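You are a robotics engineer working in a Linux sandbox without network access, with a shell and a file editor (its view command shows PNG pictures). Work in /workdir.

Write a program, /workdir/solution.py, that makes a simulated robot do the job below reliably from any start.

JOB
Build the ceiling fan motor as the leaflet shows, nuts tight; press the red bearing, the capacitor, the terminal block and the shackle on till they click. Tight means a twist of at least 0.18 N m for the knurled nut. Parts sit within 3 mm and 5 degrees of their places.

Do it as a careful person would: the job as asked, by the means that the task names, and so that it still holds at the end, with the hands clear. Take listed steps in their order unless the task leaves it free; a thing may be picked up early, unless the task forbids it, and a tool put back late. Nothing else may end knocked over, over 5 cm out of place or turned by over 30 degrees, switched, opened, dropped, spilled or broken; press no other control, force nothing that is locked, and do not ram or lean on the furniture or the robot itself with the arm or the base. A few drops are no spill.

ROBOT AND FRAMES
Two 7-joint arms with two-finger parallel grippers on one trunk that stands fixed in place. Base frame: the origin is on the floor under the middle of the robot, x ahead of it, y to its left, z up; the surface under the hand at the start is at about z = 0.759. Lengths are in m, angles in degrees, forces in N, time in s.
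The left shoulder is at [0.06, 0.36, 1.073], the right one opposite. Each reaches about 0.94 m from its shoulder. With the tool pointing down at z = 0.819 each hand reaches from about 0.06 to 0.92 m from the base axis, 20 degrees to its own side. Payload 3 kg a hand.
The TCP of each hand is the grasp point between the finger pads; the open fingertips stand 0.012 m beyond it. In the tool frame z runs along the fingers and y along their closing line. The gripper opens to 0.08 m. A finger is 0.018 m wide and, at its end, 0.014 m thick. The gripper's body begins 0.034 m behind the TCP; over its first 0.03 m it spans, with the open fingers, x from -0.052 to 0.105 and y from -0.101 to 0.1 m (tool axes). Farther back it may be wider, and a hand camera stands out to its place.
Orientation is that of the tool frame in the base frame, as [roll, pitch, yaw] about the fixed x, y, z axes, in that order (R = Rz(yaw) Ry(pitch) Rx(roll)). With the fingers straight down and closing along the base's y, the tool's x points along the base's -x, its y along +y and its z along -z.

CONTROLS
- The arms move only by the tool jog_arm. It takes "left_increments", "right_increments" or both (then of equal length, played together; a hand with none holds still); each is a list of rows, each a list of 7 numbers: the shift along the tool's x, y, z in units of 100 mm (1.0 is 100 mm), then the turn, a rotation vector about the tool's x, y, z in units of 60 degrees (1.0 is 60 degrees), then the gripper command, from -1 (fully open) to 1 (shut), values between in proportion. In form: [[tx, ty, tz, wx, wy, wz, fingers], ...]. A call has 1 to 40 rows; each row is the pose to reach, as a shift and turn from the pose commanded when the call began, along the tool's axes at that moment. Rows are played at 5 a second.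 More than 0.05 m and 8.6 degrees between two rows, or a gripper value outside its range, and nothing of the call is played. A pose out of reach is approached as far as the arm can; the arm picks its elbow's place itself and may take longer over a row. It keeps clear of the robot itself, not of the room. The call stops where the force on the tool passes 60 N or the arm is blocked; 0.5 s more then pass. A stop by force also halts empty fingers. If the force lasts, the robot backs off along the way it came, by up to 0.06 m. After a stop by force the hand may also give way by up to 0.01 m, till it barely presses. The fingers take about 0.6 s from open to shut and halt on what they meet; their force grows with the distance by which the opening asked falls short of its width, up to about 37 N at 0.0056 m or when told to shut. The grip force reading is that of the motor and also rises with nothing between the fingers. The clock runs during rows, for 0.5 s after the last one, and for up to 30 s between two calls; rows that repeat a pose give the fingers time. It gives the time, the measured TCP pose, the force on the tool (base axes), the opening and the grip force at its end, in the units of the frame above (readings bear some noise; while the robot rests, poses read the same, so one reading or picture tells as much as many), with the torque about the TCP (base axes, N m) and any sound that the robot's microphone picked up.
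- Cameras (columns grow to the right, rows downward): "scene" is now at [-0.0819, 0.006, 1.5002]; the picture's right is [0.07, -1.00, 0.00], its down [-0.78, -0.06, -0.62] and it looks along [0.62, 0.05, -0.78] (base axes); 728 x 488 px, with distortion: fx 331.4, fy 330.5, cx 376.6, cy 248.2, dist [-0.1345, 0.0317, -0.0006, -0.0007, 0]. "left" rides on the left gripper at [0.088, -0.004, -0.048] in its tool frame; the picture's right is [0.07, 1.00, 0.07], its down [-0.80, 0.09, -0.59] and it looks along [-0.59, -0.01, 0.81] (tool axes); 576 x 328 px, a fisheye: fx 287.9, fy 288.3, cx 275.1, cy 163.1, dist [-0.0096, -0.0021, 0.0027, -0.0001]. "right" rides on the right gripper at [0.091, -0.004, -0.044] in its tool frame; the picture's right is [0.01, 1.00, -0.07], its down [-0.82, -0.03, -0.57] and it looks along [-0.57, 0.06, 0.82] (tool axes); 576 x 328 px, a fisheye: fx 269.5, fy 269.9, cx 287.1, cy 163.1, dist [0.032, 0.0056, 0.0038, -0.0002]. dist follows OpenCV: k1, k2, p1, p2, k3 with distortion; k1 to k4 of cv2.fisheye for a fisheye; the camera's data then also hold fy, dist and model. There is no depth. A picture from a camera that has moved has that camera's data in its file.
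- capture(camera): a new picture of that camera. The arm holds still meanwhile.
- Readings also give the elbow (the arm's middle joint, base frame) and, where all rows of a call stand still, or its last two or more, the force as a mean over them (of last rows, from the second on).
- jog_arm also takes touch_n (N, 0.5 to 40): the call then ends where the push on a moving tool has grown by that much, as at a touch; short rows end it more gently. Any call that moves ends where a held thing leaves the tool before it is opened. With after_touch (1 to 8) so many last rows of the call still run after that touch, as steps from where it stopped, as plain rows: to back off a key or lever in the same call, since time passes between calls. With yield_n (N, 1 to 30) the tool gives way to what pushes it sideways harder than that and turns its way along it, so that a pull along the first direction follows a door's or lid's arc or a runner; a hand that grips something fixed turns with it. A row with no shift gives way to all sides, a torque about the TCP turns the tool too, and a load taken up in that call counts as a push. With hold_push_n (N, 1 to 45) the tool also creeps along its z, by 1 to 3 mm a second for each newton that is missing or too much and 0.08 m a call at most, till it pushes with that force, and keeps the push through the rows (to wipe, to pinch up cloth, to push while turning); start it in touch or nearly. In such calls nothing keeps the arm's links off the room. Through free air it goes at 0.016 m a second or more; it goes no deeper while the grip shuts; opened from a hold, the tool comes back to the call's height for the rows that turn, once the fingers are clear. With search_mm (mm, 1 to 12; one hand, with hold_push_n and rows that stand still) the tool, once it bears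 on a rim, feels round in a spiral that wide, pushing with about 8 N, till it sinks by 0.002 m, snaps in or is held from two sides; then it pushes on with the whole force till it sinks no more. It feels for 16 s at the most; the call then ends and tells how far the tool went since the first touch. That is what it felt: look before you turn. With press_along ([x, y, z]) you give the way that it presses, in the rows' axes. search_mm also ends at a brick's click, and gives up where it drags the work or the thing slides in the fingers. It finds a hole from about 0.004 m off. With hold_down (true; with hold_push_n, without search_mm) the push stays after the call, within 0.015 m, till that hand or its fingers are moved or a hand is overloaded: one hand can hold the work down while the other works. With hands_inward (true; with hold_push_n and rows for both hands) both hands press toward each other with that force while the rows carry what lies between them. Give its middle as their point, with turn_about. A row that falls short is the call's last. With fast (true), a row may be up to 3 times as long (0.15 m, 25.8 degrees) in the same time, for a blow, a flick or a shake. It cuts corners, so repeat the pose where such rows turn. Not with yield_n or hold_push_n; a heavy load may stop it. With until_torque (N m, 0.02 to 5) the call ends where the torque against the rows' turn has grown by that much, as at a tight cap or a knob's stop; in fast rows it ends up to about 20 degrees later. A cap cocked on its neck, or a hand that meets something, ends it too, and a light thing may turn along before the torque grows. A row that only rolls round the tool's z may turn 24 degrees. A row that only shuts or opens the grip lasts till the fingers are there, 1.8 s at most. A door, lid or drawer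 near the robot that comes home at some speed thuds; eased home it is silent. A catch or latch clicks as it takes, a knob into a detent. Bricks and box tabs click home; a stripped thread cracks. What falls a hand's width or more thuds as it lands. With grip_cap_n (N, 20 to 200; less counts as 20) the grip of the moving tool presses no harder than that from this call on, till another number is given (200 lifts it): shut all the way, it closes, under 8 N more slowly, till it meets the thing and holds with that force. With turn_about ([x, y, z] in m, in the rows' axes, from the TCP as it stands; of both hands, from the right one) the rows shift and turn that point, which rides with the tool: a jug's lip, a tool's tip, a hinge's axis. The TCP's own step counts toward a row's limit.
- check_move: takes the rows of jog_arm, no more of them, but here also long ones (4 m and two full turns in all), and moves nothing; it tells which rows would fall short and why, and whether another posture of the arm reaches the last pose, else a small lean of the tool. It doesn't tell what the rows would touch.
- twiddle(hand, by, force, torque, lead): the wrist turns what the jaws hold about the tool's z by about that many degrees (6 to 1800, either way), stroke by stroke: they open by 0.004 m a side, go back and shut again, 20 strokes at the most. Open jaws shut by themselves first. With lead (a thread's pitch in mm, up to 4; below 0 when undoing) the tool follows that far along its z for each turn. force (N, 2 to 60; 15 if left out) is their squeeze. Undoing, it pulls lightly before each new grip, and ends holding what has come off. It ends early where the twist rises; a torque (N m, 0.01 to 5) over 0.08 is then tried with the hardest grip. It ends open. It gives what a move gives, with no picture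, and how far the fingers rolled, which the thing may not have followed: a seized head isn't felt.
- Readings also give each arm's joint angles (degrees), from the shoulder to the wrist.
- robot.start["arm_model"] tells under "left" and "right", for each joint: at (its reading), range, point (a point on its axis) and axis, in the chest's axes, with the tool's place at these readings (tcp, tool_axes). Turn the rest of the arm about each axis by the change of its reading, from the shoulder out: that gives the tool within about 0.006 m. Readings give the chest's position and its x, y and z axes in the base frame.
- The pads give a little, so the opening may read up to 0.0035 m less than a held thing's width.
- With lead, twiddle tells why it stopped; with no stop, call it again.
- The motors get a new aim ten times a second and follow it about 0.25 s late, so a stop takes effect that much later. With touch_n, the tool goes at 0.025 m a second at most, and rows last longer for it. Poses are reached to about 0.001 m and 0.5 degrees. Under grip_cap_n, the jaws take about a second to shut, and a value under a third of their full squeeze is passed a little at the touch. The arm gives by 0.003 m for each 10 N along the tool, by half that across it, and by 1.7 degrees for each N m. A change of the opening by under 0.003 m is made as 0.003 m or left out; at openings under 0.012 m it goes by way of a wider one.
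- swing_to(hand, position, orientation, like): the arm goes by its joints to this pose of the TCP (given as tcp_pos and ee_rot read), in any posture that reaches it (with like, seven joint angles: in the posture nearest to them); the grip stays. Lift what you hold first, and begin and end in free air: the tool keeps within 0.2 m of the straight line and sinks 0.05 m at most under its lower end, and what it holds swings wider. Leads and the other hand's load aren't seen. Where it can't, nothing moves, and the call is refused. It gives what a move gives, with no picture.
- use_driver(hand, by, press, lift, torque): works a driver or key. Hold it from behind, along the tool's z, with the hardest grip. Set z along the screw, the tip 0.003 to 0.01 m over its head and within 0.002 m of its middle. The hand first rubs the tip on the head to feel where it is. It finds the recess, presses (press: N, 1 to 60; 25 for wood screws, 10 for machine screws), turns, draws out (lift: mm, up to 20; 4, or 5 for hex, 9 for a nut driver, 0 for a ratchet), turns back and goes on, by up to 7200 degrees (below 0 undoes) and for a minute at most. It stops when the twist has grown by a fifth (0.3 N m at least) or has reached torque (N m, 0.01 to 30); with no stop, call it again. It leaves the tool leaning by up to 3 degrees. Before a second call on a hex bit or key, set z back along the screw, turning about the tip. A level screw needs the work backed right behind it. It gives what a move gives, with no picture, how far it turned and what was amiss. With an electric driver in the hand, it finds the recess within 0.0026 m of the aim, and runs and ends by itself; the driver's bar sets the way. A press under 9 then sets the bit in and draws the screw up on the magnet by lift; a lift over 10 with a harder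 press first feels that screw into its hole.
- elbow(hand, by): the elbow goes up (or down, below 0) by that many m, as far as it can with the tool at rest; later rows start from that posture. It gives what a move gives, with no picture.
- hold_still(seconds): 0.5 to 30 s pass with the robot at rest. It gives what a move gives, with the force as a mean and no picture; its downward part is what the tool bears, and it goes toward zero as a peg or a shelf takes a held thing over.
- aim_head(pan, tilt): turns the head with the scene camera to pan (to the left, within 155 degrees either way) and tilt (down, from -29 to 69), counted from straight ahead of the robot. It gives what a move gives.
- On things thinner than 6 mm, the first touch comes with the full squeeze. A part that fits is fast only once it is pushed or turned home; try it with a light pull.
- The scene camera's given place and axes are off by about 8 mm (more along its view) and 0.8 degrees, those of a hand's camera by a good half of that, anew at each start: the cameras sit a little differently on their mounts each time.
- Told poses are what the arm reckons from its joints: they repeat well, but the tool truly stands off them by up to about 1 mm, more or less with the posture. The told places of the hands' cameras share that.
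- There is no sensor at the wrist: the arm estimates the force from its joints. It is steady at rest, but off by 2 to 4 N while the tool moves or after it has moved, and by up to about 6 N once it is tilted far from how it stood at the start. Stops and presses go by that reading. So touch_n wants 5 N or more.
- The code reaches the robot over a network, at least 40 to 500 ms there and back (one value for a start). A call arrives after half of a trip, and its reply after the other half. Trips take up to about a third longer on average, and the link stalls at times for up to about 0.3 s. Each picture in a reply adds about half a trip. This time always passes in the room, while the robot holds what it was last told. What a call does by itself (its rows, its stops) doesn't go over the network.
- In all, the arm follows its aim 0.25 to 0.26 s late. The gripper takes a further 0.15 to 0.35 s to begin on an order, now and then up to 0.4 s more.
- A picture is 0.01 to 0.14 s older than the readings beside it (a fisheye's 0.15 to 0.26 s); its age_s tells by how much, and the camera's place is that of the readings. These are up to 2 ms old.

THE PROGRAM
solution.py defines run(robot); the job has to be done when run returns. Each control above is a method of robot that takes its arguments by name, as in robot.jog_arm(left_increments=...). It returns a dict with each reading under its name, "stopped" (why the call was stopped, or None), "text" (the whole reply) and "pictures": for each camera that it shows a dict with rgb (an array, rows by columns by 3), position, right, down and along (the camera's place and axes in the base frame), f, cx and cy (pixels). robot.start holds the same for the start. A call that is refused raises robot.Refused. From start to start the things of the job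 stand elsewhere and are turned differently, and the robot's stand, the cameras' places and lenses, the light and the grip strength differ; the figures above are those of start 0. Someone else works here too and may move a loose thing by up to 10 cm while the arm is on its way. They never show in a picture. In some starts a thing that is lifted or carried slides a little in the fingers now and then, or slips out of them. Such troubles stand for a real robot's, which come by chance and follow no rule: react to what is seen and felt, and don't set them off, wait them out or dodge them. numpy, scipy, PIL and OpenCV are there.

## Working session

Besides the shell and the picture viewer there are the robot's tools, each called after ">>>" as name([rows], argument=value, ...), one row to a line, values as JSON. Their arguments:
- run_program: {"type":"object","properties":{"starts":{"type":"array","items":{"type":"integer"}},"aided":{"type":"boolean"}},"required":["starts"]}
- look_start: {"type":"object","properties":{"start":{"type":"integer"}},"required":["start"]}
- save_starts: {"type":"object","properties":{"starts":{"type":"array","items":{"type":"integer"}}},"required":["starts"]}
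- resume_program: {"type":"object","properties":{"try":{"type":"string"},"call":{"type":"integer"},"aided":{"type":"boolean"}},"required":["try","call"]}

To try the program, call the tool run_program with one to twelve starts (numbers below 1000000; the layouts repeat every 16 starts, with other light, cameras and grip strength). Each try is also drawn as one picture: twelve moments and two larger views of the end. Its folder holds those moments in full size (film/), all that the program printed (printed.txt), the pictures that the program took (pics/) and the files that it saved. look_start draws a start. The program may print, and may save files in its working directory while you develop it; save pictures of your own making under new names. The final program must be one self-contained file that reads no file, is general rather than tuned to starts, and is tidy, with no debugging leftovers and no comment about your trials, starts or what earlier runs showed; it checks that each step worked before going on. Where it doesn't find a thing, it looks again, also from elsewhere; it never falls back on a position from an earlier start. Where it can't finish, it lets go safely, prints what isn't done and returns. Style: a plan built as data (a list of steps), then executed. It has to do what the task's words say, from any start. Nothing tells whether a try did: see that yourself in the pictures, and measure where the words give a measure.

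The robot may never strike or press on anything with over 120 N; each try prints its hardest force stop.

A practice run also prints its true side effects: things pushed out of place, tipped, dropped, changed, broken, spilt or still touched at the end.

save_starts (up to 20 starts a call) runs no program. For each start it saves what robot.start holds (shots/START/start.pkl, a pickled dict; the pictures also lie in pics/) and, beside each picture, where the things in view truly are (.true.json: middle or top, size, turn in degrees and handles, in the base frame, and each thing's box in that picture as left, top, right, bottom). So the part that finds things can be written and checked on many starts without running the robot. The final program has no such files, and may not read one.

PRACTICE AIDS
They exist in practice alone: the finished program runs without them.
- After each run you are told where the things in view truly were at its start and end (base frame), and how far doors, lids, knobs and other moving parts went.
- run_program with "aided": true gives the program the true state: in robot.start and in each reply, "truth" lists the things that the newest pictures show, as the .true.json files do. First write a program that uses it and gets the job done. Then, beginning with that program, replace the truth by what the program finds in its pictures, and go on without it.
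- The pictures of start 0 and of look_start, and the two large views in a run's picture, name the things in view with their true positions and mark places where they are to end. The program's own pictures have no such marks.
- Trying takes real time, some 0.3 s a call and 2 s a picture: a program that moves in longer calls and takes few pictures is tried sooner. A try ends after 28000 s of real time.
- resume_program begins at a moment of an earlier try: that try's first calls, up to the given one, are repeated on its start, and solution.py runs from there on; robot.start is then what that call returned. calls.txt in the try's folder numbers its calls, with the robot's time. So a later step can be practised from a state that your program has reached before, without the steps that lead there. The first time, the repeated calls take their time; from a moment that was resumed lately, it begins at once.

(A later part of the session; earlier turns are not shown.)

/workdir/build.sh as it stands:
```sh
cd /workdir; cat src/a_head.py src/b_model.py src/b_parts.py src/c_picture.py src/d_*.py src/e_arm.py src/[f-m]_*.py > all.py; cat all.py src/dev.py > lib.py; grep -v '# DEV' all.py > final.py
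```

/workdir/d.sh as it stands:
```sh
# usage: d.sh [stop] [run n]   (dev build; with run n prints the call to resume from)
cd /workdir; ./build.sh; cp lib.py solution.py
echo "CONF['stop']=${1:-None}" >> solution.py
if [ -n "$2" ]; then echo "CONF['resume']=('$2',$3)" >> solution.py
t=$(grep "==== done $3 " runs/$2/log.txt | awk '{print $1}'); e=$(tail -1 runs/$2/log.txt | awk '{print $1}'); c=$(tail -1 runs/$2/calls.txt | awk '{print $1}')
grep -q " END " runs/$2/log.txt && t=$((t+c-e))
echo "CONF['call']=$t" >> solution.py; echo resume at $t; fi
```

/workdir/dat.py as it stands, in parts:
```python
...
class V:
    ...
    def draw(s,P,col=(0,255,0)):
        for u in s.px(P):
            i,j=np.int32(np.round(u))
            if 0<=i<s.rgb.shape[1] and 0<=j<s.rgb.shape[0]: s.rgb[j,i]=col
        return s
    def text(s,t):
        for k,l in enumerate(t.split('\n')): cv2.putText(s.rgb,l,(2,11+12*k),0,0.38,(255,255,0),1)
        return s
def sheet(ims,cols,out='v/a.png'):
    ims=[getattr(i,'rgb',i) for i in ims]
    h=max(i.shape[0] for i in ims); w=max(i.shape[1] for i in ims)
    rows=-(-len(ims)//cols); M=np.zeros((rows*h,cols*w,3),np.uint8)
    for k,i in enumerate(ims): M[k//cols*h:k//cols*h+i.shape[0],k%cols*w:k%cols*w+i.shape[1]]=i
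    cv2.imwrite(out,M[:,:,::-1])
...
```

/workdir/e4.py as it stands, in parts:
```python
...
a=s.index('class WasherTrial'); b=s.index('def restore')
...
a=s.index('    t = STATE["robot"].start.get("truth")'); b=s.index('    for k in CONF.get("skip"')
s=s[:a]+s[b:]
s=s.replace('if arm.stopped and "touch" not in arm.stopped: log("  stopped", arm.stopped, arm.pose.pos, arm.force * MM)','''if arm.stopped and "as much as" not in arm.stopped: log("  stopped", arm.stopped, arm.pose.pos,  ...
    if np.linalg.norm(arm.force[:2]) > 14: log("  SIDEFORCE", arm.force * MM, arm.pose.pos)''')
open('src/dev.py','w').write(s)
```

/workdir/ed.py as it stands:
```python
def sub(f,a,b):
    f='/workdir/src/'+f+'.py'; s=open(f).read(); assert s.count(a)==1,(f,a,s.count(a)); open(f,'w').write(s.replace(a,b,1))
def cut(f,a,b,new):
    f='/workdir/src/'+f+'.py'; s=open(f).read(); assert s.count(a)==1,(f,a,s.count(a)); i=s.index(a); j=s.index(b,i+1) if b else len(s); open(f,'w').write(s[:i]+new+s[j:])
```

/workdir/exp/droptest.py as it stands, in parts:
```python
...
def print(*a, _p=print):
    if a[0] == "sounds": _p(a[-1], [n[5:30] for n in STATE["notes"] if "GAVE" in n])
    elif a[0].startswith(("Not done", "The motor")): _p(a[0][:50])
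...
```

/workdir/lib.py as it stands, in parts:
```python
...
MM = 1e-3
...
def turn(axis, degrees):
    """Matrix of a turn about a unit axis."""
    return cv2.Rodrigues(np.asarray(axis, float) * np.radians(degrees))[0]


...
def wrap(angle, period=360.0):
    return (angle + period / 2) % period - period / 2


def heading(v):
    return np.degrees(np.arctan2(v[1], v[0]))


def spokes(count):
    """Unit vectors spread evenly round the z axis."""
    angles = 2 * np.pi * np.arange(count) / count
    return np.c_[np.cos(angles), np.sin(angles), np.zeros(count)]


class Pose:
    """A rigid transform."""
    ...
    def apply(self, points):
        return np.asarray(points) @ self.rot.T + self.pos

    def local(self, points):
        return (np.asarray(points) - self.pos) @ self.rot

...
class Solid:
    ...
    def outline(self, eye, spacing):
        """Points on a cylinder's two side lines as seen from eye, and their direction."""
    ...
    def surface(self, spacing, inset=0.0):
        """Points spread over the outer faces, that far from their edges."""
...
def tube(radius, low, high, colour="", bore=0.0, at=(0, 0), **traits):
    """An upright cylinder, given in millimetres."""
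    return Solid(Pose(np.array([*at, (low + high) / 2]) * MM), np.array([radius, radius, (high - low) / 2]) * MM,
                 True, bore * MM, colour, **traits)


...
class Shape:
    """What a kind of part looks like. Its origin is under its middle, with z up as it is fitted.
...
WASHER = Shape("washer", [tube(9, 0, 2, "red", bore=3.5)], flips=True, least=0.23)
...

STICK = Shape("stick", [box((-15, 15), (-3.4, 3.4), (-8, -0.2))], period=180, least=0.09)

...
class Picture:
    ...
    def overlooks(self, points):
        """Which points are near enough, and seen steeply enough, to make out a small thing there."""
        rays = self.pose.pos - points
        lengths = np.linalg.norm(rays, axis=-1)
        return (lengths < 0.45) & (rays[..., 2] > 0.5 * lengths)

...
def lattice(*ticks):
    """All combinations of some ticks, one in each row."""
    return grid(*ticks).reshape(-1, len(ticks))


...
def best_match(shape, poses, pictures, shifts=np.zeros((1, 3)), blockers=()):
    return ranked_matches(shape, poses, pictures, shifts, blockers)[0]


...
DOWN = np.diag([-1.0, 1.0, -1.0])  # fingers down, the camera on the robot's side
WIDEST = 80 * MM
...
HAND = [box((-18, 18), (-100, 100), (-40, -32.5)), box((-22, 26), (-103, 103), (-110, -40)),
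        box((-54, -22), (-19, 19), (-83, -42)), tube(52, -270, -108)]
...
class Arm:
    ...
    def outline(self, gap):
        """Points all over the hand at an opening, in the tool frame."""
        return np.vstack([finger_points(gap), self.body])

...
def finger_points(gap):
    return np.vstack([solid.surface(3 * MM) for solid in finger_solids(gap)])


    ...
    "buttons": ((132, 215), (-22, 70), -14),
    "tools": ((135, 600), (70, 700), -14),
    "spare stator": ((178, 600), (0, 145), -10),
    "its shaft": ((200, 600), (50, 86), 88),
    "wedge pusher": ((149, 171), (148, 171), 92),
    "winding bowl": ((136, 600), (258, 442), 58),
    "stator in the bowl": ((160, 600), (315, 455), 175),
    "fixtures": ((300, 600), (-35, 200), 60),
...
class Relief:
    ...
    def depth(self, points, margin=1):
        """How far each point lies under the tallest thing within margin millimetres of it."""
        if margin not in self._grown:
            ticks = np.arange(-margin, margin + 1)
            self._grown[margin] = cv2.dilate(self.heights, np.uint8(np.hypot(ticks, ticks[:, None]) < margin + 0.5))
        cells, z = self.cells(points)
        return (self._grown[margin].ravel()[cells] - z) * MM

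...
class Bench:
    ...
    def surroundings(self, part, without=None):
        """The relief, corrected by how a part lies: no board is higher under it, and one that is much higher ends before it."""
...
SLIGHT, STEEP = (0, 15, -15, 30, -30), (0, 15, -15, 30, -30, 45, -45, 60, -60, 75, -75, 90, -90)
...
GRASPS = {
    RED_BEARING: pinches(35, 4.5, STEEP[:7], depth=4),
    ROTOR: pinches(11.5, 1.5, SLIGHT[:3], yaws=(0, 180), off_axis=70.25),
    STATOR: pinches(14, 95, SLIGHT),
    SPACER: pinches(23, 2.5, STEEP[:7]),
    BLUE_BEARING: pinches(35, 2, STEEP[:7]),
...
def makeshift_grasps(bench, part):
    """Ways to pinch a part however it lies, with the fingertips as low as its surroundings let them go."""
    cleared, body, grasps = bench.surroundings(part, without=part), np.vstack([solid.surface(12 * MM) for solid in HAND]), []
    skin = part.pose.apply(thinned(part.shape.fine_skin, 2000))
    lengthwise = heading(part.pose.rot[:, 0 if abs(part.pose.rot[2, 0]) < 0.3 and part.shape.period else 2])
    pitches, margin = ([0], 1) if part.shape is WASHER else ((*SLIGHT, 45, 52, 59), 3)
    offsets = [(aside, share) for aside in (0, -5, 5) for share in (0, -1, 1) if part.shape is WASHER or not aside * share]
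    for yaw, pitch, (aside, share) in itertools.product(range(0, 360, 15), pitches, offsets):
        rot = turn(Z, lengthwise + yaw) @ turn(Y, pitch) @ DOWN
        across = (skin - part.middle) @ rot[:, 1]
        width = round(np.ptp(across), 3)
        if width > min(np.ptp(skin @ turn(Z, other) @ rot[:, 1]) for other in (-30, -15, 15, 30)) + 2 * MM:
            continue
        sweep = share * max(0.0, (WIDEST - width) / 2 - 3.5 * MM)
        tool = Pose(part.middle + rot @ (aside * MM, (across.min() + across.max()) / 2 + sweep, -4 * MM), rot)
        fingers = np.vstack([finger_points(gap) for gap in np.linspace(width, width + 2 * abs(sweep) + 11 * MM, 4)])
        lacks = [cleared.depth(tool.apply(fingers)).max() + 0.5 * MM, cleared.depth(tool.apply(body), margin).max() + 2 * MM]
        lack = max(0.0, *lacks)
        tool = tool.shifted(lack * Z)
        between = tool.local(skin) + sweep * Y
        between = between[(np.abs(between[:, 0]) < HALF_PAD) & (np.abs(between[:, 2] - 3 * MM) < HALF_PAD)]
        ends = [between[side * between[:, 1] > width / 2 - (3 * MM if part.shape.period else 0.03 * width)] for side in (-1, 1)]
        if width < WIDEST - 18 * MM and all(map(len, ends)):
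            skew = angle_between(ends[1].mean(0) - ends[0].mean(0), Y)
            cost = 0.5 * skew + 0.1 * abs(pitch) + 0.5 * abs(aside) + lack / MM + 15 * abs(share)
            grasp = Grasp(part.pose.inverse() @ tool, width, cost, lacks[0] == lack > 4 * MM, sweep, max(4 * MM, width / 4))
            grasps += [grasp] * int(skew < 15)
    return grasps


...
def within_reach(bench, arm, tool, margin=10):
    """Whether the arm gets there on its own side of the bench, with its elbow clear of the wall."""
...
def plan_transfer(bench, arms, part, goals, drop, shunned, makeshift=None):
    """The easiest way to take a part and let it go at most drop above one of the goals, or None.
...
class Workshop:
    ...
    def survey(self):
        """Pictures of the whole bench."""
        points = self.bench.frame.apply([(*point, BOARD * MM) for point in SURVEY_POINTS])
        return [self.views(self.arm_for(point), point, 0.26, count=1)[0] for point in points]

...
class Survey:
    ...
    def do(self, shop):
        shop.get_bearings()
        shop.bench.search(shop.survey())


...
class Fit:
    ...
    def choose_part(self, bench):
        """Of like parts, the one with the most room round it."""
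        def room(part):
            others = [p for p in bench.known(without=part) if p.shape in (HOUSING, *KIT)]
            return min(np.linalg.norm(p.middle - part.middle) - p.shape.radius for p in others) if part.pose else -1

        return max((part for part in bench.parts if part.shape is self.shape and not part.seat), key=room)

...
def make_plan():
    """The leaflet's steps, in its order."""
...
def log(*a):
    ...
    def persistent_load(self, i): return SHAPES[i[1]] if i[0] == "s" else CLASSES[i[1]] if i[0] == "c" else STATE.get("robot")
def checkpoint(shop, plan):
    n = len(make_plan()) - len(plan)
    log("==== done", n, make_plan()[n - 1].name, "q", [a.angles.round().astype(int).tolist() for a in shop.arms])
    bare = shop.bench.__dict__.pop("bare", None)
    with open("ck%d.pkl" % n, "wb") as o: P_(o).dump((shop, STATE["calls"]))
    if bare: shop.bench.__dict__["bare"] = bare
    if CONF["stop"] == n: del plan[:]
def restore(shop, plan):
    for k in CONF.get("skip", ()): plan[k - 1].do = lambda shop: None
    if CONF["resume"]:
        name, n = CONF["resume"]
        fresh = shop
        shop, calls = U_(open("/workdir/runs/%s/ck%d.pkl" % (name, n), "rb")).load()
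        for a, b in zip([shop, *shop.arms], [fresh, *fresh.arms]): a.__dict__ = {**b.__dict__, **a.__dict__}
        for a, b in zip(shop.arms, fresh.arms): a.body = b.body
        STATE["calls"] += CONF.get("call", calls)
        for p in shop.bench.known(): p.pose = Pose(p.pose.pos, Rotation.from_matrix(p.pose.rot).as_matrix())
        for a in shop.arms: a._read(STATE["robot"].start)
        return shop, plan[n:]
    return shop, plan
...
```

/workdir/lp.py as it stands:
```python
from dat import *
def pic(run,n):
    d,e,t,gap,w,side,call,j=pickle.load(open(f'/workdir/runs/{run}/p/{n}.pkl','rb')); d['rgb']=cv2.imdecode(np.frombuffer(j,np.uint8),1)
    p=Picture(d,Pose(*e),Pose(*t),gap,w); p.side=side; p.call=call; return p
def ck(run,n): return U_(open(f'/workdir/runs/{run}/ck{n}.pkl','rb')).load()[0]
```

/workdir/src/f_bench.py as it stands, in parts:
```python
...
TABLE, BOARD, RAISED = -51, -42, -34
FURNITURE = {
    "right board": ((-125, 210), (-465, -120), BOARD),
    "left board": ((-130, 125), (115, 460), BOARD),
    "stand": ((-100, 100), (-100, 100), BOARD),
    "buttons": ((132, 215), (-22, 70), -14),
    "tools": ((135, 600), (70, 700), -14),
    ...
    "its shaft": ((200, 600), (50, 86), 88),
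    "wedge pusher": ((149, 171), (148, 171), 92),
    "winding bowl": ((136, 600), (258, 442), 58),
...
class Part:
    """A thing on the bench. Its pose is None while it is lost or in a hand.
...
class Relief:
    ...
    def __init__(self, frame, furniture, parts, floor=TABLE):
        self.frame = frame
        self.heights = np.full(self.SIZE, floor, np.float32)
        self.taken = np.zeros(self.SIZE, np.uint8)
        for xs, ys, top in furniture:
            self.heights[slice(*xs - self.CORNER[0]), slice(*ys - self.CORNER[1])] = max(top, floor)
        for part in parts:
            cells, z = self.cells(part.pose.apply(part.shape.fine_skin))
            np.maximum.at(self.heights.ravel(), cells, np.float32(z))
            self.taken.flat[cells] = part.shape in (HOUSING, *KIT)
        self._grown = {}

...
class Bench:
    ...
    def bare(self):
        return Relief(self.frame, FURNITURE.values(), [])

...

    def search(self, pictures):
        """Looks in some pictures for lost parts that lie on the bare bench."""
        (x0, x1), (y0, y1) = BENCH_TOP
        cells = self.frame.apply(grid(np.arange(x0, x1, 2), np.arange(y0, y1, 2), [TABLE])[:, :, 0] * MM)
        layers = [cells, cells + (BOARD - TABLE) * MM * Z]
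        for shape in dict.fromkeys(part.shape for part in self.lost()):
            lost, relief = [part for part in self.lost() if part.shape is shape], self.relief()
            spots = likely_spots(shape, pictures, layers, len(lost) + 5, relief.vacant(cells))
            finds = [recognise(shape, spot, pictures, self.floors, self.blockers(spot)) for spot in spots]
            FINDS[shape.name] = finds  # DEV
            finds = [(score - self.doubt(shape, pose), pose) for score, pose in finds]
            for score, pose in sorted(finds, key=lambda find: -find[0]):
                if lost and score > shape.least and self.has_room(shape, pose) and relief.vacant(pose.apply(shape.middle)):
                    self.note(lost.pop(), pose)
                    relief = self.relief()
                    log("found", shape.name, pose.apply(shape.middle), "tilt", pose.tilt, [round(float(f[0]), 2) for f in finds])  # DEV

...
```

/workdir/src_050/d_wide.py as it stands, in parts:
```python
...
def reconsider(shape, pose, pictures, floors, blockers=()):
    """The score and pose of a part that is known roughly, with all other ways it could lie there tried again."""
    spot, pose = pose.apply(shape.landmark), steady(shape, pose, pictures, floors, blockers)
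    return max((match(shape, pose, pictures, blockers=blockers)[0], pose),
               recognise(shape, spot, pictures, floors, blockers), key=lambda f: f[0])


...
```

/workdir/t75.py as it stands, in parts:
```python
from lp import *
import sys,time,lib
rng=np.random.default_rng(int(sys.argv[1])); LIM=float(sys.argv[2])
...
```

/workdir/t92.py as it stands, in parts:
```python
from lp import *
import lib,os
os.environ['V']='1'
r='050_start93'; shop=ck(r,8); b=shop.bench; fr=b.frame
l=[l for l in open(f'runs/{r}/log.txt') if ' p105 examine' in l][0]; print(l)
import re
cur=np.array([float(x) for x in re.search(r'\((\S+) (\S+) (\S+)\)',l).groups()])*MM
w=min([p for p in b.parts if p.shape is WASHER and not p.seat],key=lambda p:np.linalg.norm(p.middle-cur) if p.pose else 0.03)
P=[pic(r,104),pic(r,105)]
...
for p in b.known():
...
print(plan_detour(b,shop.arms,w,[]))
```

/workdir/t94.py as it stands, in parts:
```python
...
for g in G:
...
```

View /workdir/v/a.png

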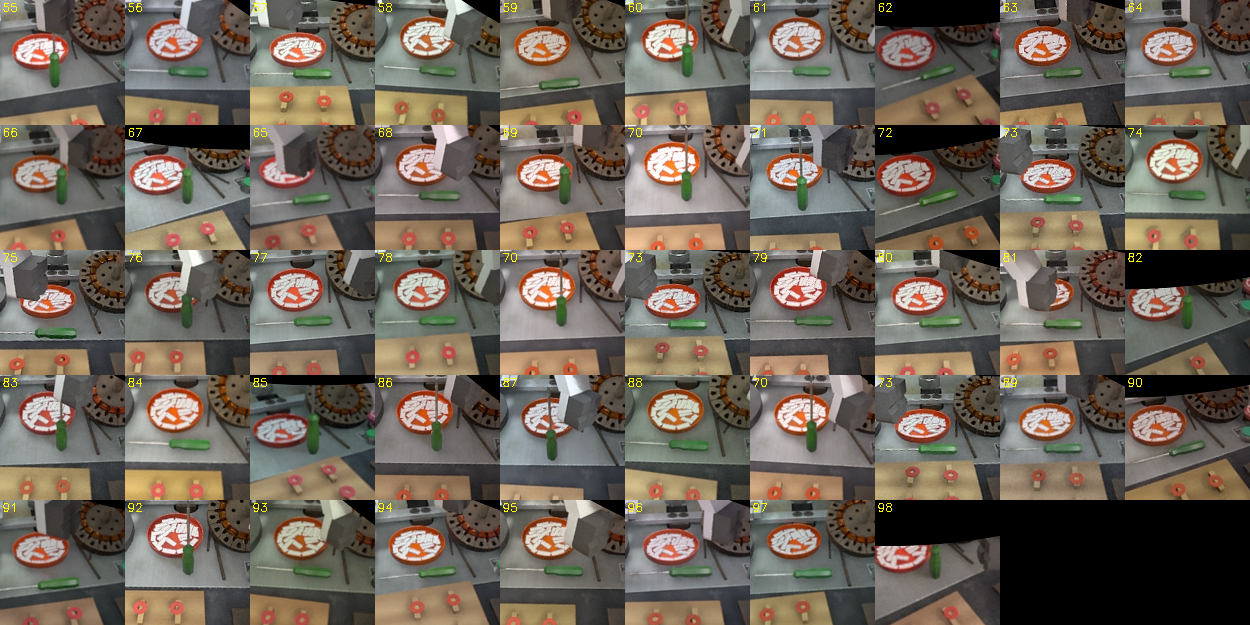

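```bash
cd /workdir; cat > e.py <<'E'
from ed import *
sub('b_parts','''STICK = Shape(''','''HANDLE = Shape("screwdriver handle", [tube(7, 0, 52, "green")], least=0.18)
STICK = Shape(''')
sub('f_bench','''    "wedge pusher": ((149, 171), (148, 171), 92),''','''    "screwdriver": ((136, 190), (130, 200), 92),''')
sub('f_bench','''        self.frame = frame
        self.housing = Part(''','''        self.frame, self.furniture = frame, dict(FURNITURE)
        self.housing = Part(''')
s=open('src/f_bench.py').read().replace('FURNITURE.values()','self.furniture.values()'); open('src/f_bench.py','w').write(s)
sub('f_bench','''    def search(self, pictures):''','''    def find_screwdriver(self, pictures):
        """Narrows down the room kept for the screwdriver, which either stands upright or lies among the tools."""
        xs, ys, top = self.furniture.pop("screwdriver")
        places = self.frame.apply(lattice(np.arange(*xs, 1.5), np.arange(*ys, 1.5), [TABLE]) * MM)
        middle = places.mean(0)
        score, pose = best_match(HANDLE, [Pose(middle)], [p for p in pictures if p.overlooks(middle)], places - middle)
        log("screwdriver", score, self.frame.local(pose.pos))  # DEV
        if score > HANDLE.least:
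            x, y, _ = np.rint(self.frame.local(pose.pos) / MM).astype(int)
            self.furniture["screwdriver"] = (x - 11, x + 11), (y - 11, y + 11), top

    def search(self, pictures):''')
sub('j_steps','''        shop.bench.search(shop.survey())
''','''        pictures = shop.survey()
        shop.bench.find_screwdriver(pictures)
        shop.bench.search(pictures)
''')
sub('dev','''        for a, b in zip(shop.arms, fresh.arms): a.body = b.body
''','''        for a, b in zip(shop.arms, fresh.arms): a.body = b.body
        if not hasattr(shop.bench, "furniture"): shop.bench.furniture = old_furniture(name)
''')
sub('dev','''def checkpoint(shop, plan):''','''def old_furniture(name):
    f = dict(FURNITURE); k = int(name.split("start")[1]) % 16; del f["screwdriver"]
    if k in (2, 3, 5, 6, 7, 12): f["screwdriver"] = (149, 171), (148 + 13 * (k == 7), 171 + 13 * (k == 7)), 92
    return f
def checkpoint(shop, plan):''')
E
PYTHONPATH=. python e.py; ./build.sh; cat >> lp.py <<'E'
_ck=ck
def ck(run,n):
    s=_ck(run,n)
    if not hasattr(s.bench,'furniture'): s.bench.furniture=old_furniture(run)
    return s
E
cat > t97.py <<'E'
from lp import *
import glob,re,os
os.environ['V']='1'
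for r in sorted(glob.glob('runs/04[589]_*')+glob.glob('runs/050_*')):
    r=r[5:]; b=ck(r,1).bench; b.furniture=dict(FURNITURE)
    n=int(re.search(r' p(\d+) ==== done 1 ',open(f'runs/{r}/log.txt').read())[1])
    print(int(r[-2:])%16,end=' '); b.find_screwdriver([pic(r,k) for k in range(n-13,n+1)])
E
python t97.py | awk '{print $1, $6, $7, $8}' | sort -n | tr '\n' ';'; echo; python t92.py | tail -2 | cut -c1-200; python t94.py | head -8
```

```text
0 0.02 (161.5 130.0;0 0.02 (188.5 139.0;0 0.02 (188.5 139.0;1 0.02 (169.0 139.0;1 0.02 (188.5 146.5;1 0.03 (170.5 139.0;2 0.44 (161.5 163.0;2 0.48 (163.0 160.0;2 0.54 (161.5 158.5;3 0.45 (164.5 160.0;3 0.46 (164.5 158.5;4 0.01 (188.5 131.5;4 0.02 (136.0 134.5;5 0.45 (163.0 155.5;5 0.50 (166.0 155.5;6 0.46 (161.5 160.0;6 0.48 (163.0 160.0;6 0.54 (163.0 160.0;6 0.58 (164.5 160.0;7 0.46 (149.5 175.0;7 0.52 (148.0 173.5;7 0.55 (146.5 173.5;8 0.01 (164.5 179.5;8 0.02 (139.0 130.0;8 0.02 (184.0 143.5;9 0.02 (187.0 139.0;9 0.03 (173.5 136.0;9 0.03 (188.5 137.5;9 0.03 (188.5 139.0;9 0.03 (188.5 139.0;10 0.01 (187.0 130.0;10 0.02 (182.5 131.5;10 0.02 (185.5 145.0;11 0.02 (139.0 133.0;11 0.02 (139.0 133.0;11 0.02 (140.5 133.0;12 0.42 (161.5 160.0;12 0.48 (166.0 158.5;12 0.50 (164.5 158.5;13 0.02 (185.5 130.0;13 0.02 (188.5 134.5;13 0.02 (188.5 136.0;14 0.02 (176.5 172.0;14 0.02 (182.5 131.5;14 0.02 (188.5 133.0;15 0.01 (188.5 142.0;15 0.02 (184.0 130.0;15 0.02 (188.5 166.0;
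stick [104. 133. -34.]
None
[115.37010698 132.46485544 -47.5       ]
0
-2.9999999999999574 [124.37010698 105.46485544 -48.        ]
54.0 [137.37010698 256.57914115   4.        ]
```

```bash
cd /workdir; sed -i 's/"screwdriver": ((136, 190), (130, 200), 92)/"screwdriver": ((136, 200), (120, 220), 92)/' src/f_bench.py; ./build.sh; cat > t98.py <<'E'
from lp import *
import sys
shop=ck('050_start96',8); b=shop.bench; f=make_plan()[8]; p=f.part=f.choose_part(b)
b.parts=[q for q in b.parts if q.seat or q is p or q.shape is STICK]
lib.GRASPS[WASHER]=[g for g in GRASPS[WASHER] if g.grounded]
S=[b.frame.local(q.pose.pos)[:2]/MM for q in b.parts if q.shape is STICK]
spots=[b.frame.apply(np.array([40,y,BOARD])*MM) for y in(300,-300)]
for x in eval(sys.argv[1]):
    row=''
    for y in [*range(250,70,-12),*range(60,-130,-30)]:
        if np.hypot(x,y)<103 or (x>126 and y>-32) or any(abs(x-s[0])<24 and abs(y-s[1])<12.4 for s in S): row+=' '; continue
        z=-42 if ((abs(y)>120 and x<105) or (abs(x)<100 and abs(y)<100)) else -51
        p.pose=b.frame@Pose(np.array([x,y,z])*MM)
        goals=[Pose(s,turn(Z,a)) for a in (0,90,-90) for s in spots]
        t=plan_transfer(b,shop.arms,p,goals[:2],8*MM,[]) or plan_transfer(b,shop.arms,p,goals,8*MM,[],makeshift_grasps(b,p) or None)
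        row+='.s'[int(t.grasp.sweep!=0)] if t else 'X'
    print('%4d'%x,row,flush=True)
E
sed -i 's/^import sys/import sys,lib/' t98.py; export OMP_NUM_THREADS=1; python t98.py '[124,115,95,83,71,59,47]' > o1.txt & python t98.py '[35,20,0,-25,-50,-80,-115]' > o2.txt; wait; cat o1.txt o2.txt
```

```text
 124 XXXXXXXXXXXXXXXXXXXX..
 115 XX.......X.XXXXXXXXXX.
  95 ...  ......XXX.X   Xs.
  83 ...  ..  ..XX.X     ..
  71 ...  ..  ..XXXX     X.
  59 ...  ..  ..XXX      X.
  47 ...  ..  ..XXX       .
  35 ...  ..  ..XX        .
  20 ...  ..  ..XX        .
   0 .......  ..XX        .
 -25 ...........XX        .
 -50 ...........XXX       .
 -80 ...........XX.X     ..
-115 ............XXXXXXXXX.
```

```bash
cd /workdir; cat > e.py <<'E'
from ed import *
cut('g_grasp','    pitches, margin = ([0], 1)','        rot = turn(Z, lengthwise','''    if part.shape is WASHER:  # leaning pads reach so thin a thing only with their low corners
        leans = ((0, 0), (0, 5), (0, -5), (15, 5.3), (-15, -5.3), (30, 3), (-30, -3))
        margin, stances = 1, [(pitch, aside, share) for pitch, aside in leans for share in (0, -1, 1)]
    else:
        offsets = ((0, 0), (0, -1), (0, 1), (-5, 0), (5, 0))
        margin, stances = 3, [(pitch, aside, share) for pitch in (*SLIGHT, 45, 52, 59) for aside, share in offsets]
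    for yaw, (pitch, aside, share) in itertools.product(range(0, 360, 15), stances):
''')
sub('g_grasp','''cost = 0.5 * skew + 0.1 * abs(pitch) + 0.5''','''cost = 0.5 * skew + (0.5 if part.shape is WASHER else 0.1) * abs(pitch) + 0.5''')
E
PYTHONPATH=. python e.py; ./build.sh; cat >> t92.py <<'E'
print(b.furniture.keys())
G=makeshift_grasps(b,w); print(len(G)); cr=b.surroundings(w)
for g in G[:14]:
    t=w.pose@g.tool
    for arm in shop.arms[1:]:
        h=t.apply(arm.outline(min(WIDEST,g.width+2*(abs(g.sweep)+3.5*MM)))); d=cr.depth(h,1)
        print(round(wrap(t.yaw-fr.yaw-180)),round(180-t.tilt),round(g.sweep/MM),round(d.max()/MM,1),(fr.local(h[d.argmax()])/MM).round(),within_reach(b,arm,t,2))
E
python t92.py | tail -18 | cut -c1-230;  export OMP_NUM_THREADS=1; python t98.py '[124,115,95,83,71,59,47]' > o1.txt & python t98.py '[35,20,0,-25,-50,-80,-115]' > o2.txt; wait; cat o1.txt o2.txt
```

```text
 518  964 p105 examine washer 0.64 (528.7 168.9 771.6) tilt 0.00 yaw -0.10 change (-0.0 0.2 -1.4)

   0    0 p0 stick 0.25 (7.4 -12.1 0.0)
washer [ 96. 145. -42.]
washer [ 96. 189. -41.]
washer [ 52. 186. -37.]
stick [ 25. 167. -35.]
stick [ 79. 210. -35.]
stick [ 34. 209. -35.]
stick [104. 133. -34.]
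None
dict_keys(['right board', 'left board', 'stand', 'buttons', 'tools', 'spare stator', 'its shaft', 'winding bowl', 'stator in the bowl', 'fixtures', 'winding head', 'machine', 'leaflet'])
0
 124 XXXXXXXXXXXXXXXXXXXX..
 115 XX.......X.XXXXXXXXXX.
  95 ...  ......XX..X   X..
  83 ...  ..  ..XX.X     ..
  71 ...  ..  ..XXXX     X.
  59 ...  ..  ..XXX      X.
  47 ...  ..  ..XXX       .
  35 ...  ..  ..XX        .
  20 ...  ..  ..XX        .
   0 .......  ..XX        .
 -25 ...........XX        .
 -50 ............XX       .
 -80 ............X.X     ..
-115 ............XX.XXXs...
```

```bash
cd /workdir; cat > t99.py <<'E'
exec(open('t92.py').read().split('for p in b.known')[0])
def why(b,w,yaws,leans):
    cl=b.surroundings(w,without=w); body=np.vstack([s.surface(12*MM) for s in HAND])
    for yaw in yaws:
        for pitch,aside in leans:
            rot=b.frame.rot@turn(Z,yaw)@turn(Y,pitch)@DOWN; t=Pose(w.middle+rot@(aside*MM,0,-4*MM),rot)
            F=np.vstack([finger_points(g) for g in np.linspace(.018,.029,4)]); o=[]
            for P in(F,body):
                h=t.apply(P); d=cl.depth(h); o+=[round(d.max()/MM,1),(b.frame.local(h[d.argmax()])/MM).round()]
            print(yaw,pitch,aside,*o)
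why(b,w,(90,-90),((0,5),(0,-5),(15,5.3),(-15,-5.3)))
shop=ck('050_start96',8); b=shop.bench; f=make_plan()[8]; p=f.part=f.choose_part(b)
p.pose=b.frame@Pose(np.array([20,118,-51])*MM); why(b,p,(90,-90),((15,5.3),(-15,-5.3),(30,3),(-30,-3)))
p.pose=b.frame@Pose(np.array([124,180,-51])*MM); why(b,p,(0,180),((0,5),(0,-5),(15,5.3),(-15,-5.3)))
E
python t99.py | tail -24
```

```text
90 0 5 16.2 [119. 131. -50.] -4.1 [196. 122.  -6.]
90 0 -5 9.4 [135. 161. -23.] -4.1 [196. 132.  -6.]
90 15 5.3 14.2 [105. 137. -48.] -3.6 [196. 167. -10.]
90 -15 -5.3 11.5 [135. 135. -26.] 0.4 [196. 123. -10.]
-90 0 5 9.4 [135. 139. -23.] -4.1 [185. 132.  -6.]
-90 0 -5 16.2 [105. 131. -50.] -4.1 [185. 122.  -6.]
-90 15 5.3 11.5 [135. 135. -26.] 0.4 [185. 123. -10.]
-90 -15 -5.3 14.2 [105. 137. -48.] -3.6 [137. 167. -10.]
90 15 5.3 64.4 [  3. 107. -55.] 17.8 [ 14. 105.  -9.]
90 -15 -5.3 39.6 [  2. 107. -31.] 27.1 [ 49.  96. -18.]
90 30 3 61.3 [ 11. 106. -52.] -6.3 [ 39. 185. -36.]
90 -30 -3 53.9 [  4. 107. -45.] 41.7 [-2.  6. 55.]
-90 15 5.3 39.6 [ -1. 107. -31.] 39.4 [  1.  59. -18.]
-90 -15 -5.3 64.4 [ -0. 107. -55.] 17.8 [ -9. 105.  -9.]
-90 30 3 53.9 [ -1. 107. -45.] 56.9 [  1.  51. -36.]
-90 -30 -3 61.3 [ -3. 106. -52.] -4.0 [  1. 101.  13.]
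0 0 5 16.0 [110. 157. -58.] 71.5 [137. 268. -14.]
0 0 -5 44.0 [138. 157. -58.] 71.5 [147. 268. -14.]
0 15 5.3 19.1 [134. 145. -33.] 76.0 [146. 268. -18.]
0 -15 -5.3 41.4 [135. 157. -55.] 66.7 [137. 268.  -9.]
180 0 5 44.0 [138. 203. -58.] 71.5 [147. 280. -14.]
180 0 -5 16.0 [110. 203. -58.] 71.5 [137. 280. -14.]
180 15 5.3 41.4 [135. 203. -55.] 66.7 [137. 280.  -9.]
180 -15 -5.3 19.1 [134. 215. -33.] 76.0 [146. 280. -18.]
```

```bash
cd /workdir; cat > t95.py <<'E'
from lp import *
ims=[]
for r,ns in (('050_start96',(110,111)),('050_start70',(94,)),('050_start93',(88,83,105))):
    fr=ck(r,1).bench.frame
    for n in ns:
        p=pic(r,n); v=V(p,fr.apply(np.array([180,230,-30])*MM),0.14,420,1.3)
        v.draw(fr.apply(lattice([135,178],np.arange(70,258,2),[-34])*MM),(0,255,255))
        for z in(-51,58): v.draw(fr.apply((np.array([228,350,z])+92*spokes(150))*MM))
        ims.append(v.text(r[-2:]+' %d'%n).rgb)
sheet(ims,3)
E
python t95.py
```

```text
(no output)
```

View /workdir/v/a.png

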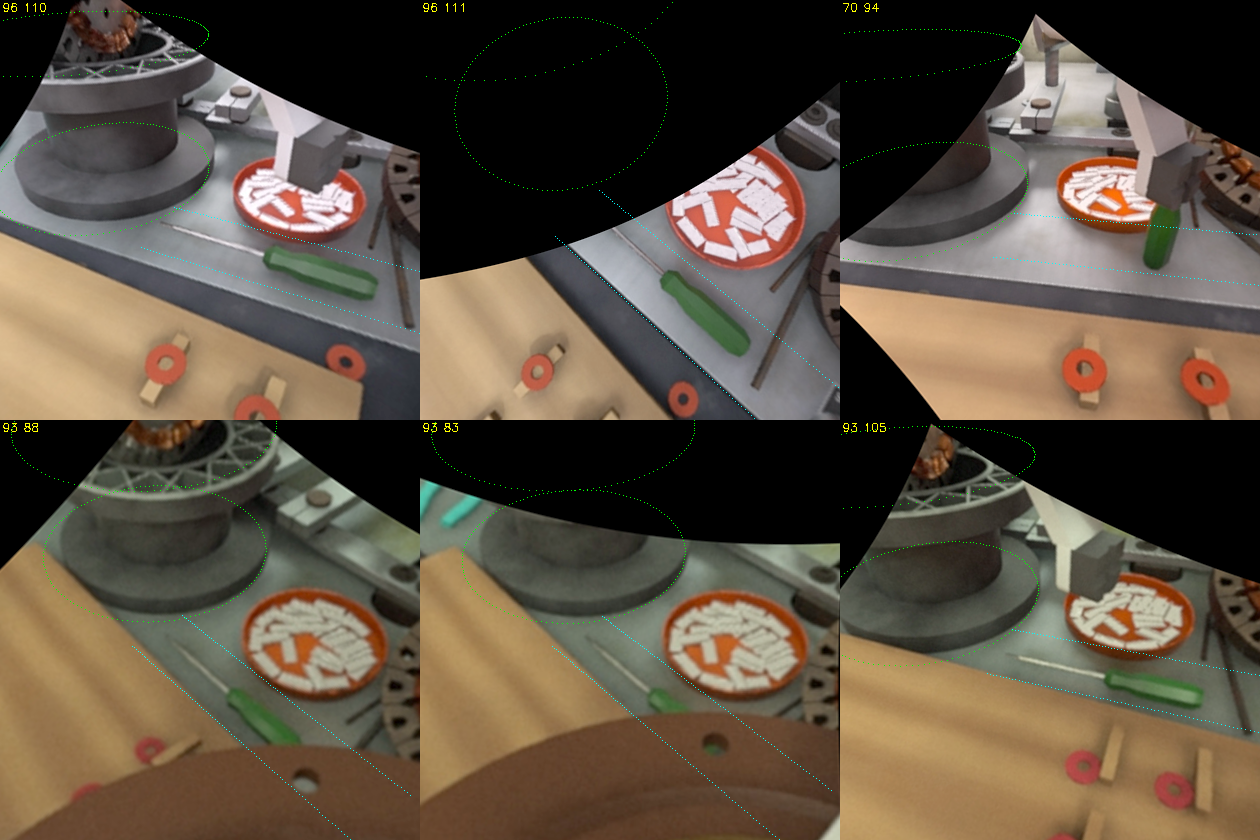

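```bash
cd /workdir; cat > e.py <<'E'
from ed import *
sub('f_bench','''    "tools": ((135, 600), (70, 700), -14),
''','''    "tools": ((135, 600), (70, 700), -14),
    "flat tools": ((135, 178), (70, 258), -31),
''')
sub('f_bench','''    "winding bowl": ((136, 600), (258, 442), 58),
''','''    "winding bowl": ((160, 600), (258, 442), 58),
    "its front": ((136, 160), (285, 415), 58),
''')
E
PYTHONPATH=. python e.py; ./build.sh; python t92.py | sed -n 11,12p | cut -c1-200; sed -n 1,95p src/d_wide.py
```

```text
   0    0 p0 plan washer left cost 49.21 pitch 15.00 open 29.00 yaws -87.24 -12.24 tilts 15.00 15.00 rise 0.00 base 41.50 sweep 0.00
Transfer(arm=<lib.Arm object at 0x7f68e55b51d0>, grasp=Grasp(tool=<lib.Pose object at 0x7f68dc61c290>, width=np.float64(0.018000000000000006), cost=41.5, grounded=True, sweep=0.0, play=0.004), opening
def plan_view(pictures, colour, points):
    """The likeness to a colour and the amount of corners at some points, as means over the pictures that show them."""
    sums = np.zeros((3, *points.shape[:-1]))
    for picture in pictures:
        near = picture.overlooks(points)
        pixels = picture.project(points[near])
        values = [picture.likeness(colour, pixels), sample(picture.corners, pixels), np.ones(len(pixels))]
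        sums[:, near] += picture.shows(pixels) * values
    return sums[:2] / np.maximum(sums[2], 1.5)


def likely_spots(shape, pictures, layers, count, allowed=True):
    """The points where colours and corners most suggest the shape, lying on one of some grids above each other."""
    pitch = np.linalg.norm((layers[0][0, 1] - layers[0][0, 0])[:2])
    best, spots = np.zeros(layers[0].shape[:2]), layers[0]
    for cells, up in itertools.product(layers, (Z, *shape.sides)):
        pose = shape.lying(turn_onto(up, Z), np.zeros(3))
        scores, corners, levels = [], [], []
        for colour, points in shape.seen_from(Z, pose)[1].items():
            points = pose.apply(points)
            levels.append(cells + points[:, 2].mean() * Z)
            likeness, angular = plan_view(pictures, colour, levels[-1])
            corners.append(angular)
            radii = np.linalg.norm(points[:, :2], axis=1) / pitch
            inside, around = (cv2.filter2D(likeness, -1, rings(r)) for r in (radii, radii.max() + np.arange(3, 7)))
            scores.append(np.maximum(inside - 0.95 * around, 0) + 0.002)
        if scores:
            compact = np.interp(corners[0], (0.12, 0.3), (0, 1)) if shape.radius < 30 * MM else 1
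            score = np.exp(np.log(scores).mean(0)) * compact
            best, spots = np.maximum(best, score), np.where((score > best)[..., None], levels[0], spots)
    best *= allowed
    peaks = (best == maximum_filter(best, int(1.5 * shape.radius / pitch))) & (best > 0.015)
    return spots[peaks][np.argsort(-best[peaks])[:count]]


def rings(radii):
    """A filter kernel that averages over circles of those radii."""
    size = int(radii.max()) + 1
    points = np.multiply.outer(radii, spokes(8 * size)).reshape(-1, 3)
    kernel = np.histogram2d(points[:, 0], points[:, 1], np.arange(-size - 0.5, size + 1))[0]
    return kernel / kernel.sum()


def closest_views(pictures, point, count=3):
    showing = [picture for picture in pictures if picture.overlooks(point) and picture.sees(point[None])[0]]
    return sorted(showing, key=lambda picture: np.linalg.norm(picture.pose.pos - point))[:count]


def steady(shape, pose, pictures, floors=(), blockers=()):
    """Fits a pose, keeping it level, and on one of the floors, where it nearly is so."""
    pose = fit(shape, pose, pictures, blockers=blockers)
    ups = [Z, -Z, *((X, -X, Y, -Y) if shape.period else [unit(pose.rot[2] * (1, 1, 0))])]
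    up = max((pose.rot @ up for up in ups), key=lambda v: v[2])
    lean = np.radians(angle_between(up, Z)) * shape.radius
    if lean > 3.5 * MM:
        return pose
    level = fit(shape, pose.turned(turn_onto(up, Z), about=shape.middle), pictures, LEVEL, FINE, blockers)
    for floor in floors:
        drop = level.apply(shape.skin)[:, 2].min() - floor
        if abs(drop) < 1.2 * MM:
            level = fit(shape, level.shifted(-drop * Z), pictures, SLIDE, FINE, blockers)
    if lean < 1.5 * MM:
        return level
    leaning, upright = (match(shape, way, pictures, blockers=blockers)[0] for way in (pose, level))
    return pose if leaning > 1.12 * upright else level


def recognise(shape, spot, pictures, floors, blockers=()):
    """The score and pose of the likeliest way that the shape lies on a floor, about in line with a spot."""
    pictures = closest_views(pictures, spot)
    sight = sum((unit(picture.pose.pos - spot) for picture in pictures), 1e-6 * Z)
    slant, level = np.array([X, Y, sight / sight[2]]), np.mean(floors)

    def best(poses, shifts, count):
        return [pose for _, pose in ranked_matches(shape, poses, pictures, shifts)[:count]]

    poses = [shape.lying(rot, np.array([*spot[:2], level])) for rot in shape.rests(min(15, np.degrees(5 * MM / shape.radius)))]
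    poses = [pose.shifted((pose.apply(shape.landmark) - spot) @ slant * (1, 1, 0)) for pose in poses]
    if shape in (HOUSING, COVER):  # glare on them may put the spot far off their middles
        far = np.arange(-2, 3) * 14 * MM
        poses = [poses[0].shifted(shift) for shift in lattice(far, far, [0])]
    reach = 16 if shape.height > 40 * MM else 10
    wide, near = np.arange(-reach, reach + 1, 2) * MM, np.arange(-4.5, 5, 1.5) * MM
    poses = best(poses, lattice(wide, wide, np.array(floors) - level) @ slant, 3)
    leaning = [pose.turned(turn(axis, min(22, np.degrees(8 * MM / shape.radius))), about=shape.middle)
               for pose in poses[:2] for axis in spokes(8)]
    poses += best(leaning, lattice(near, near, 2 * near[2:5]), 2)
    score, pose = best_match(shape, [steady(shape, pose, pictures, floors) for pose in poses], pictures, blockers=blockers)
    if shape in (HOUSING, COVER) and score > shape.least:  # only their studs and holes show how they are turned
        turned = best([pose @ Pose(rot=turn(Z, yaw)) for yaw in range(-45, 45)], np.zeros((1, 3)), 1)[0]
        return best_match(shape, [steady(shape, turned, pictures, floors)], pictures, blockers=blockers)
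    return score, pose


def reconsider(shape, pose, pictures, floors, blockers=()):
```

```bash
cd /workdir; sed -n 95,124p src/d_wide.py; cat > t100.py <<'E'
from lp import *
import time
r='050_start70'; b=ck(r,7).bench
for sides in ((),(turn(Y,65)@Z,)):
  WASHER.sides=sides
  for n,c in((97,(490.8,177.8,774.8)),(106,(488.1,173.5,776.8)),(109,(490.8,174.5,776.9)),(111,(488.4,173.7,774.2)),(117,(489.8,171.8,773)),(94,(490.8,177.8,774.8))):
    P=[pic(r,n-1),pic(r,n)]; t=time.time(); s,p=reconsider(WASHER,Pose(np.array(c)*MM-MM*Z),P,b.floors)
    print(n,round(s,2),(p.apply(WASHER.middle)/MM).round(1),round(p.tilt),round(heading(p.axis)),round(time.time()-t,1))
E
python t100.py
```

```text
def reconsider(shape, pose, pictures, floors, blockers=()):
    """The score and pose of a part that is known roughly, with all other ways it could lie there tried again."""
    spot, pose = pose.apply(shape.landmark), steady(shape, pose, pictures, floors, blockers)
    return max((match(shape, pose, pictures, blockers=blockers)[0], pose),
               recognise(shape, spot, pictures, floors, blockers), key=lambda f: f[0])


def find_slip(shape, pose, before, after):
    """How a held part has slid down or swung between two pictures, all in the tool frame; None if it has moved more."""
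    edges, blur = shape.seen_from(before.pose.pos, pose)[0], np.arange(-1, 1.1, 0.5) * MM
    points = thinned((pose.apply(edges[:, None, :3]) + lattice(blur, blur, blur)).reshape(-1, 3), 6000)
    points = thinned(points[before.sees(points)], 600)
    if len(points) < 50:
        return Pose()
    was, ticks, finds = sample(before.grain, before.project(points)), np.arange(0, 9, 0.5) * MM, []
    shifts = np.unique((lattice(ticks, ticks) @ [-before.tool.rot[2], -after.tool.rot[2]]).round(4), axis=0)
    for steps in (0, 1, -1, 2, -2, 3, -3, 5, -5):
        swung = Pose().turned(turn(Y, np.degrees(steps * 0.7 * MM / max(shape.radius, shape.height))), about=5 * MM * Z)
        now = sample(after.grain, after.project(swung.apply(points) + shifts[:, None]))
        scores = unit(now.reshape(len(shifts), -1)) @ unit(was.ravel()) - 0.07 * bool(steps) - 0.03 * shifts.any(1)
        finds.append((scores.max(), swung.shifted(shifts[scores.argmax()])))
        if not steps: still = scores[~shifts.any(1)][0]  # DEV
    score, slip = max(finds, key=lambda find: find[0])
    log("SLID" if not slip.near(Pose(), 1e-4, 0.1) else "in hand", score, slip.pos, turn_vector(slip.rot)[1], still)  # DEV
    if score > 0.5:
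        return slip
    first, last = (match(shape, pose, [picture], lattice(blur, blur, blur)).max() for picture in (before, after))
    return Pose() if last > 0.4 * first else None


97 0.21 [492.3 175.4 774.3] 36 -91 0.1
106 0.3 [490.8 174.5 776.8] 24 -57 0.1
109 0.16 [483.9 169.6 764.1] 27 -34 0.1
111 0.33 [489.9 171.8 773.1] 23 -53 0.1
117 0.32 [489.3 171.4 772. ] 23 -51 0.1
94 0.65 [490.8 177.8 774.8] 0 64 0.1
97 0.51 [491.9 178.2 782.7] 90 -86 0.2
106 0.54 [491.7 178.3 782.7] 90 -90 0.2
109 0.57 [492.  177.5 781.5] 90 -86 0.2
111 0.6 [492.  177.8 782.7] 90 -91 0.2
117 0.6 [491.7 177.6 781.2] 90 -87 0.2
94 0.65 [490.8 177.8 774.8] 0 64 0.2
```

```bash
cd /workdir; ./d.sh 11 050_start94 7
```

```text
resume at 414
```

>>> resume_program(try="050_start94", call=414)

```text
start 94: the program ran to its end; ended at 970 s after 163 calls; force stops 0; side effects: none; picture: runs/051_start94/film.png
truly, at the start (base frame, m): rotor ring middle [0.637, -0.185, 0.782], turned -84.0 degrees; rewound stator middle [0.658, -0.354, 0.834], turned -84.0 degrees; brass spacer middle [0.524, -0.26, 0.779], turned -84.0 degrees; blue sealed bearing middle [0.518, -0.205, 0.779], turned -84.0 degrees; upper motor cover middle [0.438, 0.441, 0.792], turned -23.0 degrees; red fibre washer middle [0.577, 0.22, 0.782], turned 2.0 degrees; red fibre washer middle [0.585, 0.174, 0.782], turned -173.0 degrees; red fibre washer middle [0.534, 0.219, 0.782], turned 15.0 degrees; red fibre washer middle [0.532, 0.164, 0.782], turned -149.0 degrees; black nylon collar middle [0.555, -0.415, 0.781], turned 31.0 degrees; capacitor carrier middle [0.445, -0.208, 0.792], turned -84.0 degrees; red sealed bearing middle [0.512, -0.145, 0.779], turned -84.0 degrees; knurled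 nut middle [0.378, 0.151, 0.785], turned 174.0 degrees; knurled nut middle [0.448, 0.134, 0.785], turned -38.0 degrees; knurled nut middle [0.365, 0.011, 0.776], turned -175.0 degrees; knurled nut middle [0.499, 0.197, 0.785], turned -118.0 degrees
truly, at the end (base frame, m): rewound stator middle [0.5, 0.014, 0.853], turned -84.0 degrees; upper motor cover middle [0.5, 0.014, 0.837], turned 6.0 degrees; red fibre washer middle [0.428, 0.072, 0.825], turned -39.0 degrees; red fibre washer middle [0.572, -0.044, 0.826], turned 144.0 degrees; red fibre washer middle [0.442, -0.057, 0.826], turned 18.0 degrees; red fibre washer middle [0.559, 0.086, 0.825], turned -147.0 degrees; black nylon collar middle [0.555, -0.415, 0.781], turned 31.0 degrees; capacitor carrier middle [0.445, -0.208, 0.792], turned -84.0 degrees; knurled nut middle [0.378, 0.151, 0.785], turned 174.0 degrees; knurled nut middle [0.448, 0.134, 0.785], turned -38.0 degrees; knurled nut middle [0.365, 0.011, 0.776], turned -175.0 degrees; knurled nut middle [0.499, 0.197, 0.785], turned -118.0 degrees; can capacitor middle [0.538, -0.362, 0.788], turned 7.0 degrees; terminal block middle [0.47, -0.357, 0.783], turned -111.0 degrees; hanging shackle middle [0.431, -0.434, 0.786], turned -39.0 degrees; wound stator middle [0.695, 0.406, 0.906], turned 137.0 degrees
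The motor is built.
sounds | notes ['468:SLID 0.69 (0.0 0.0 1.0) 0.00 0.50', '509:SLID 0.64 (1.2 0.0 0.1) -13.37 0.63'] | maxF 4 pics 30 cpu 26
```

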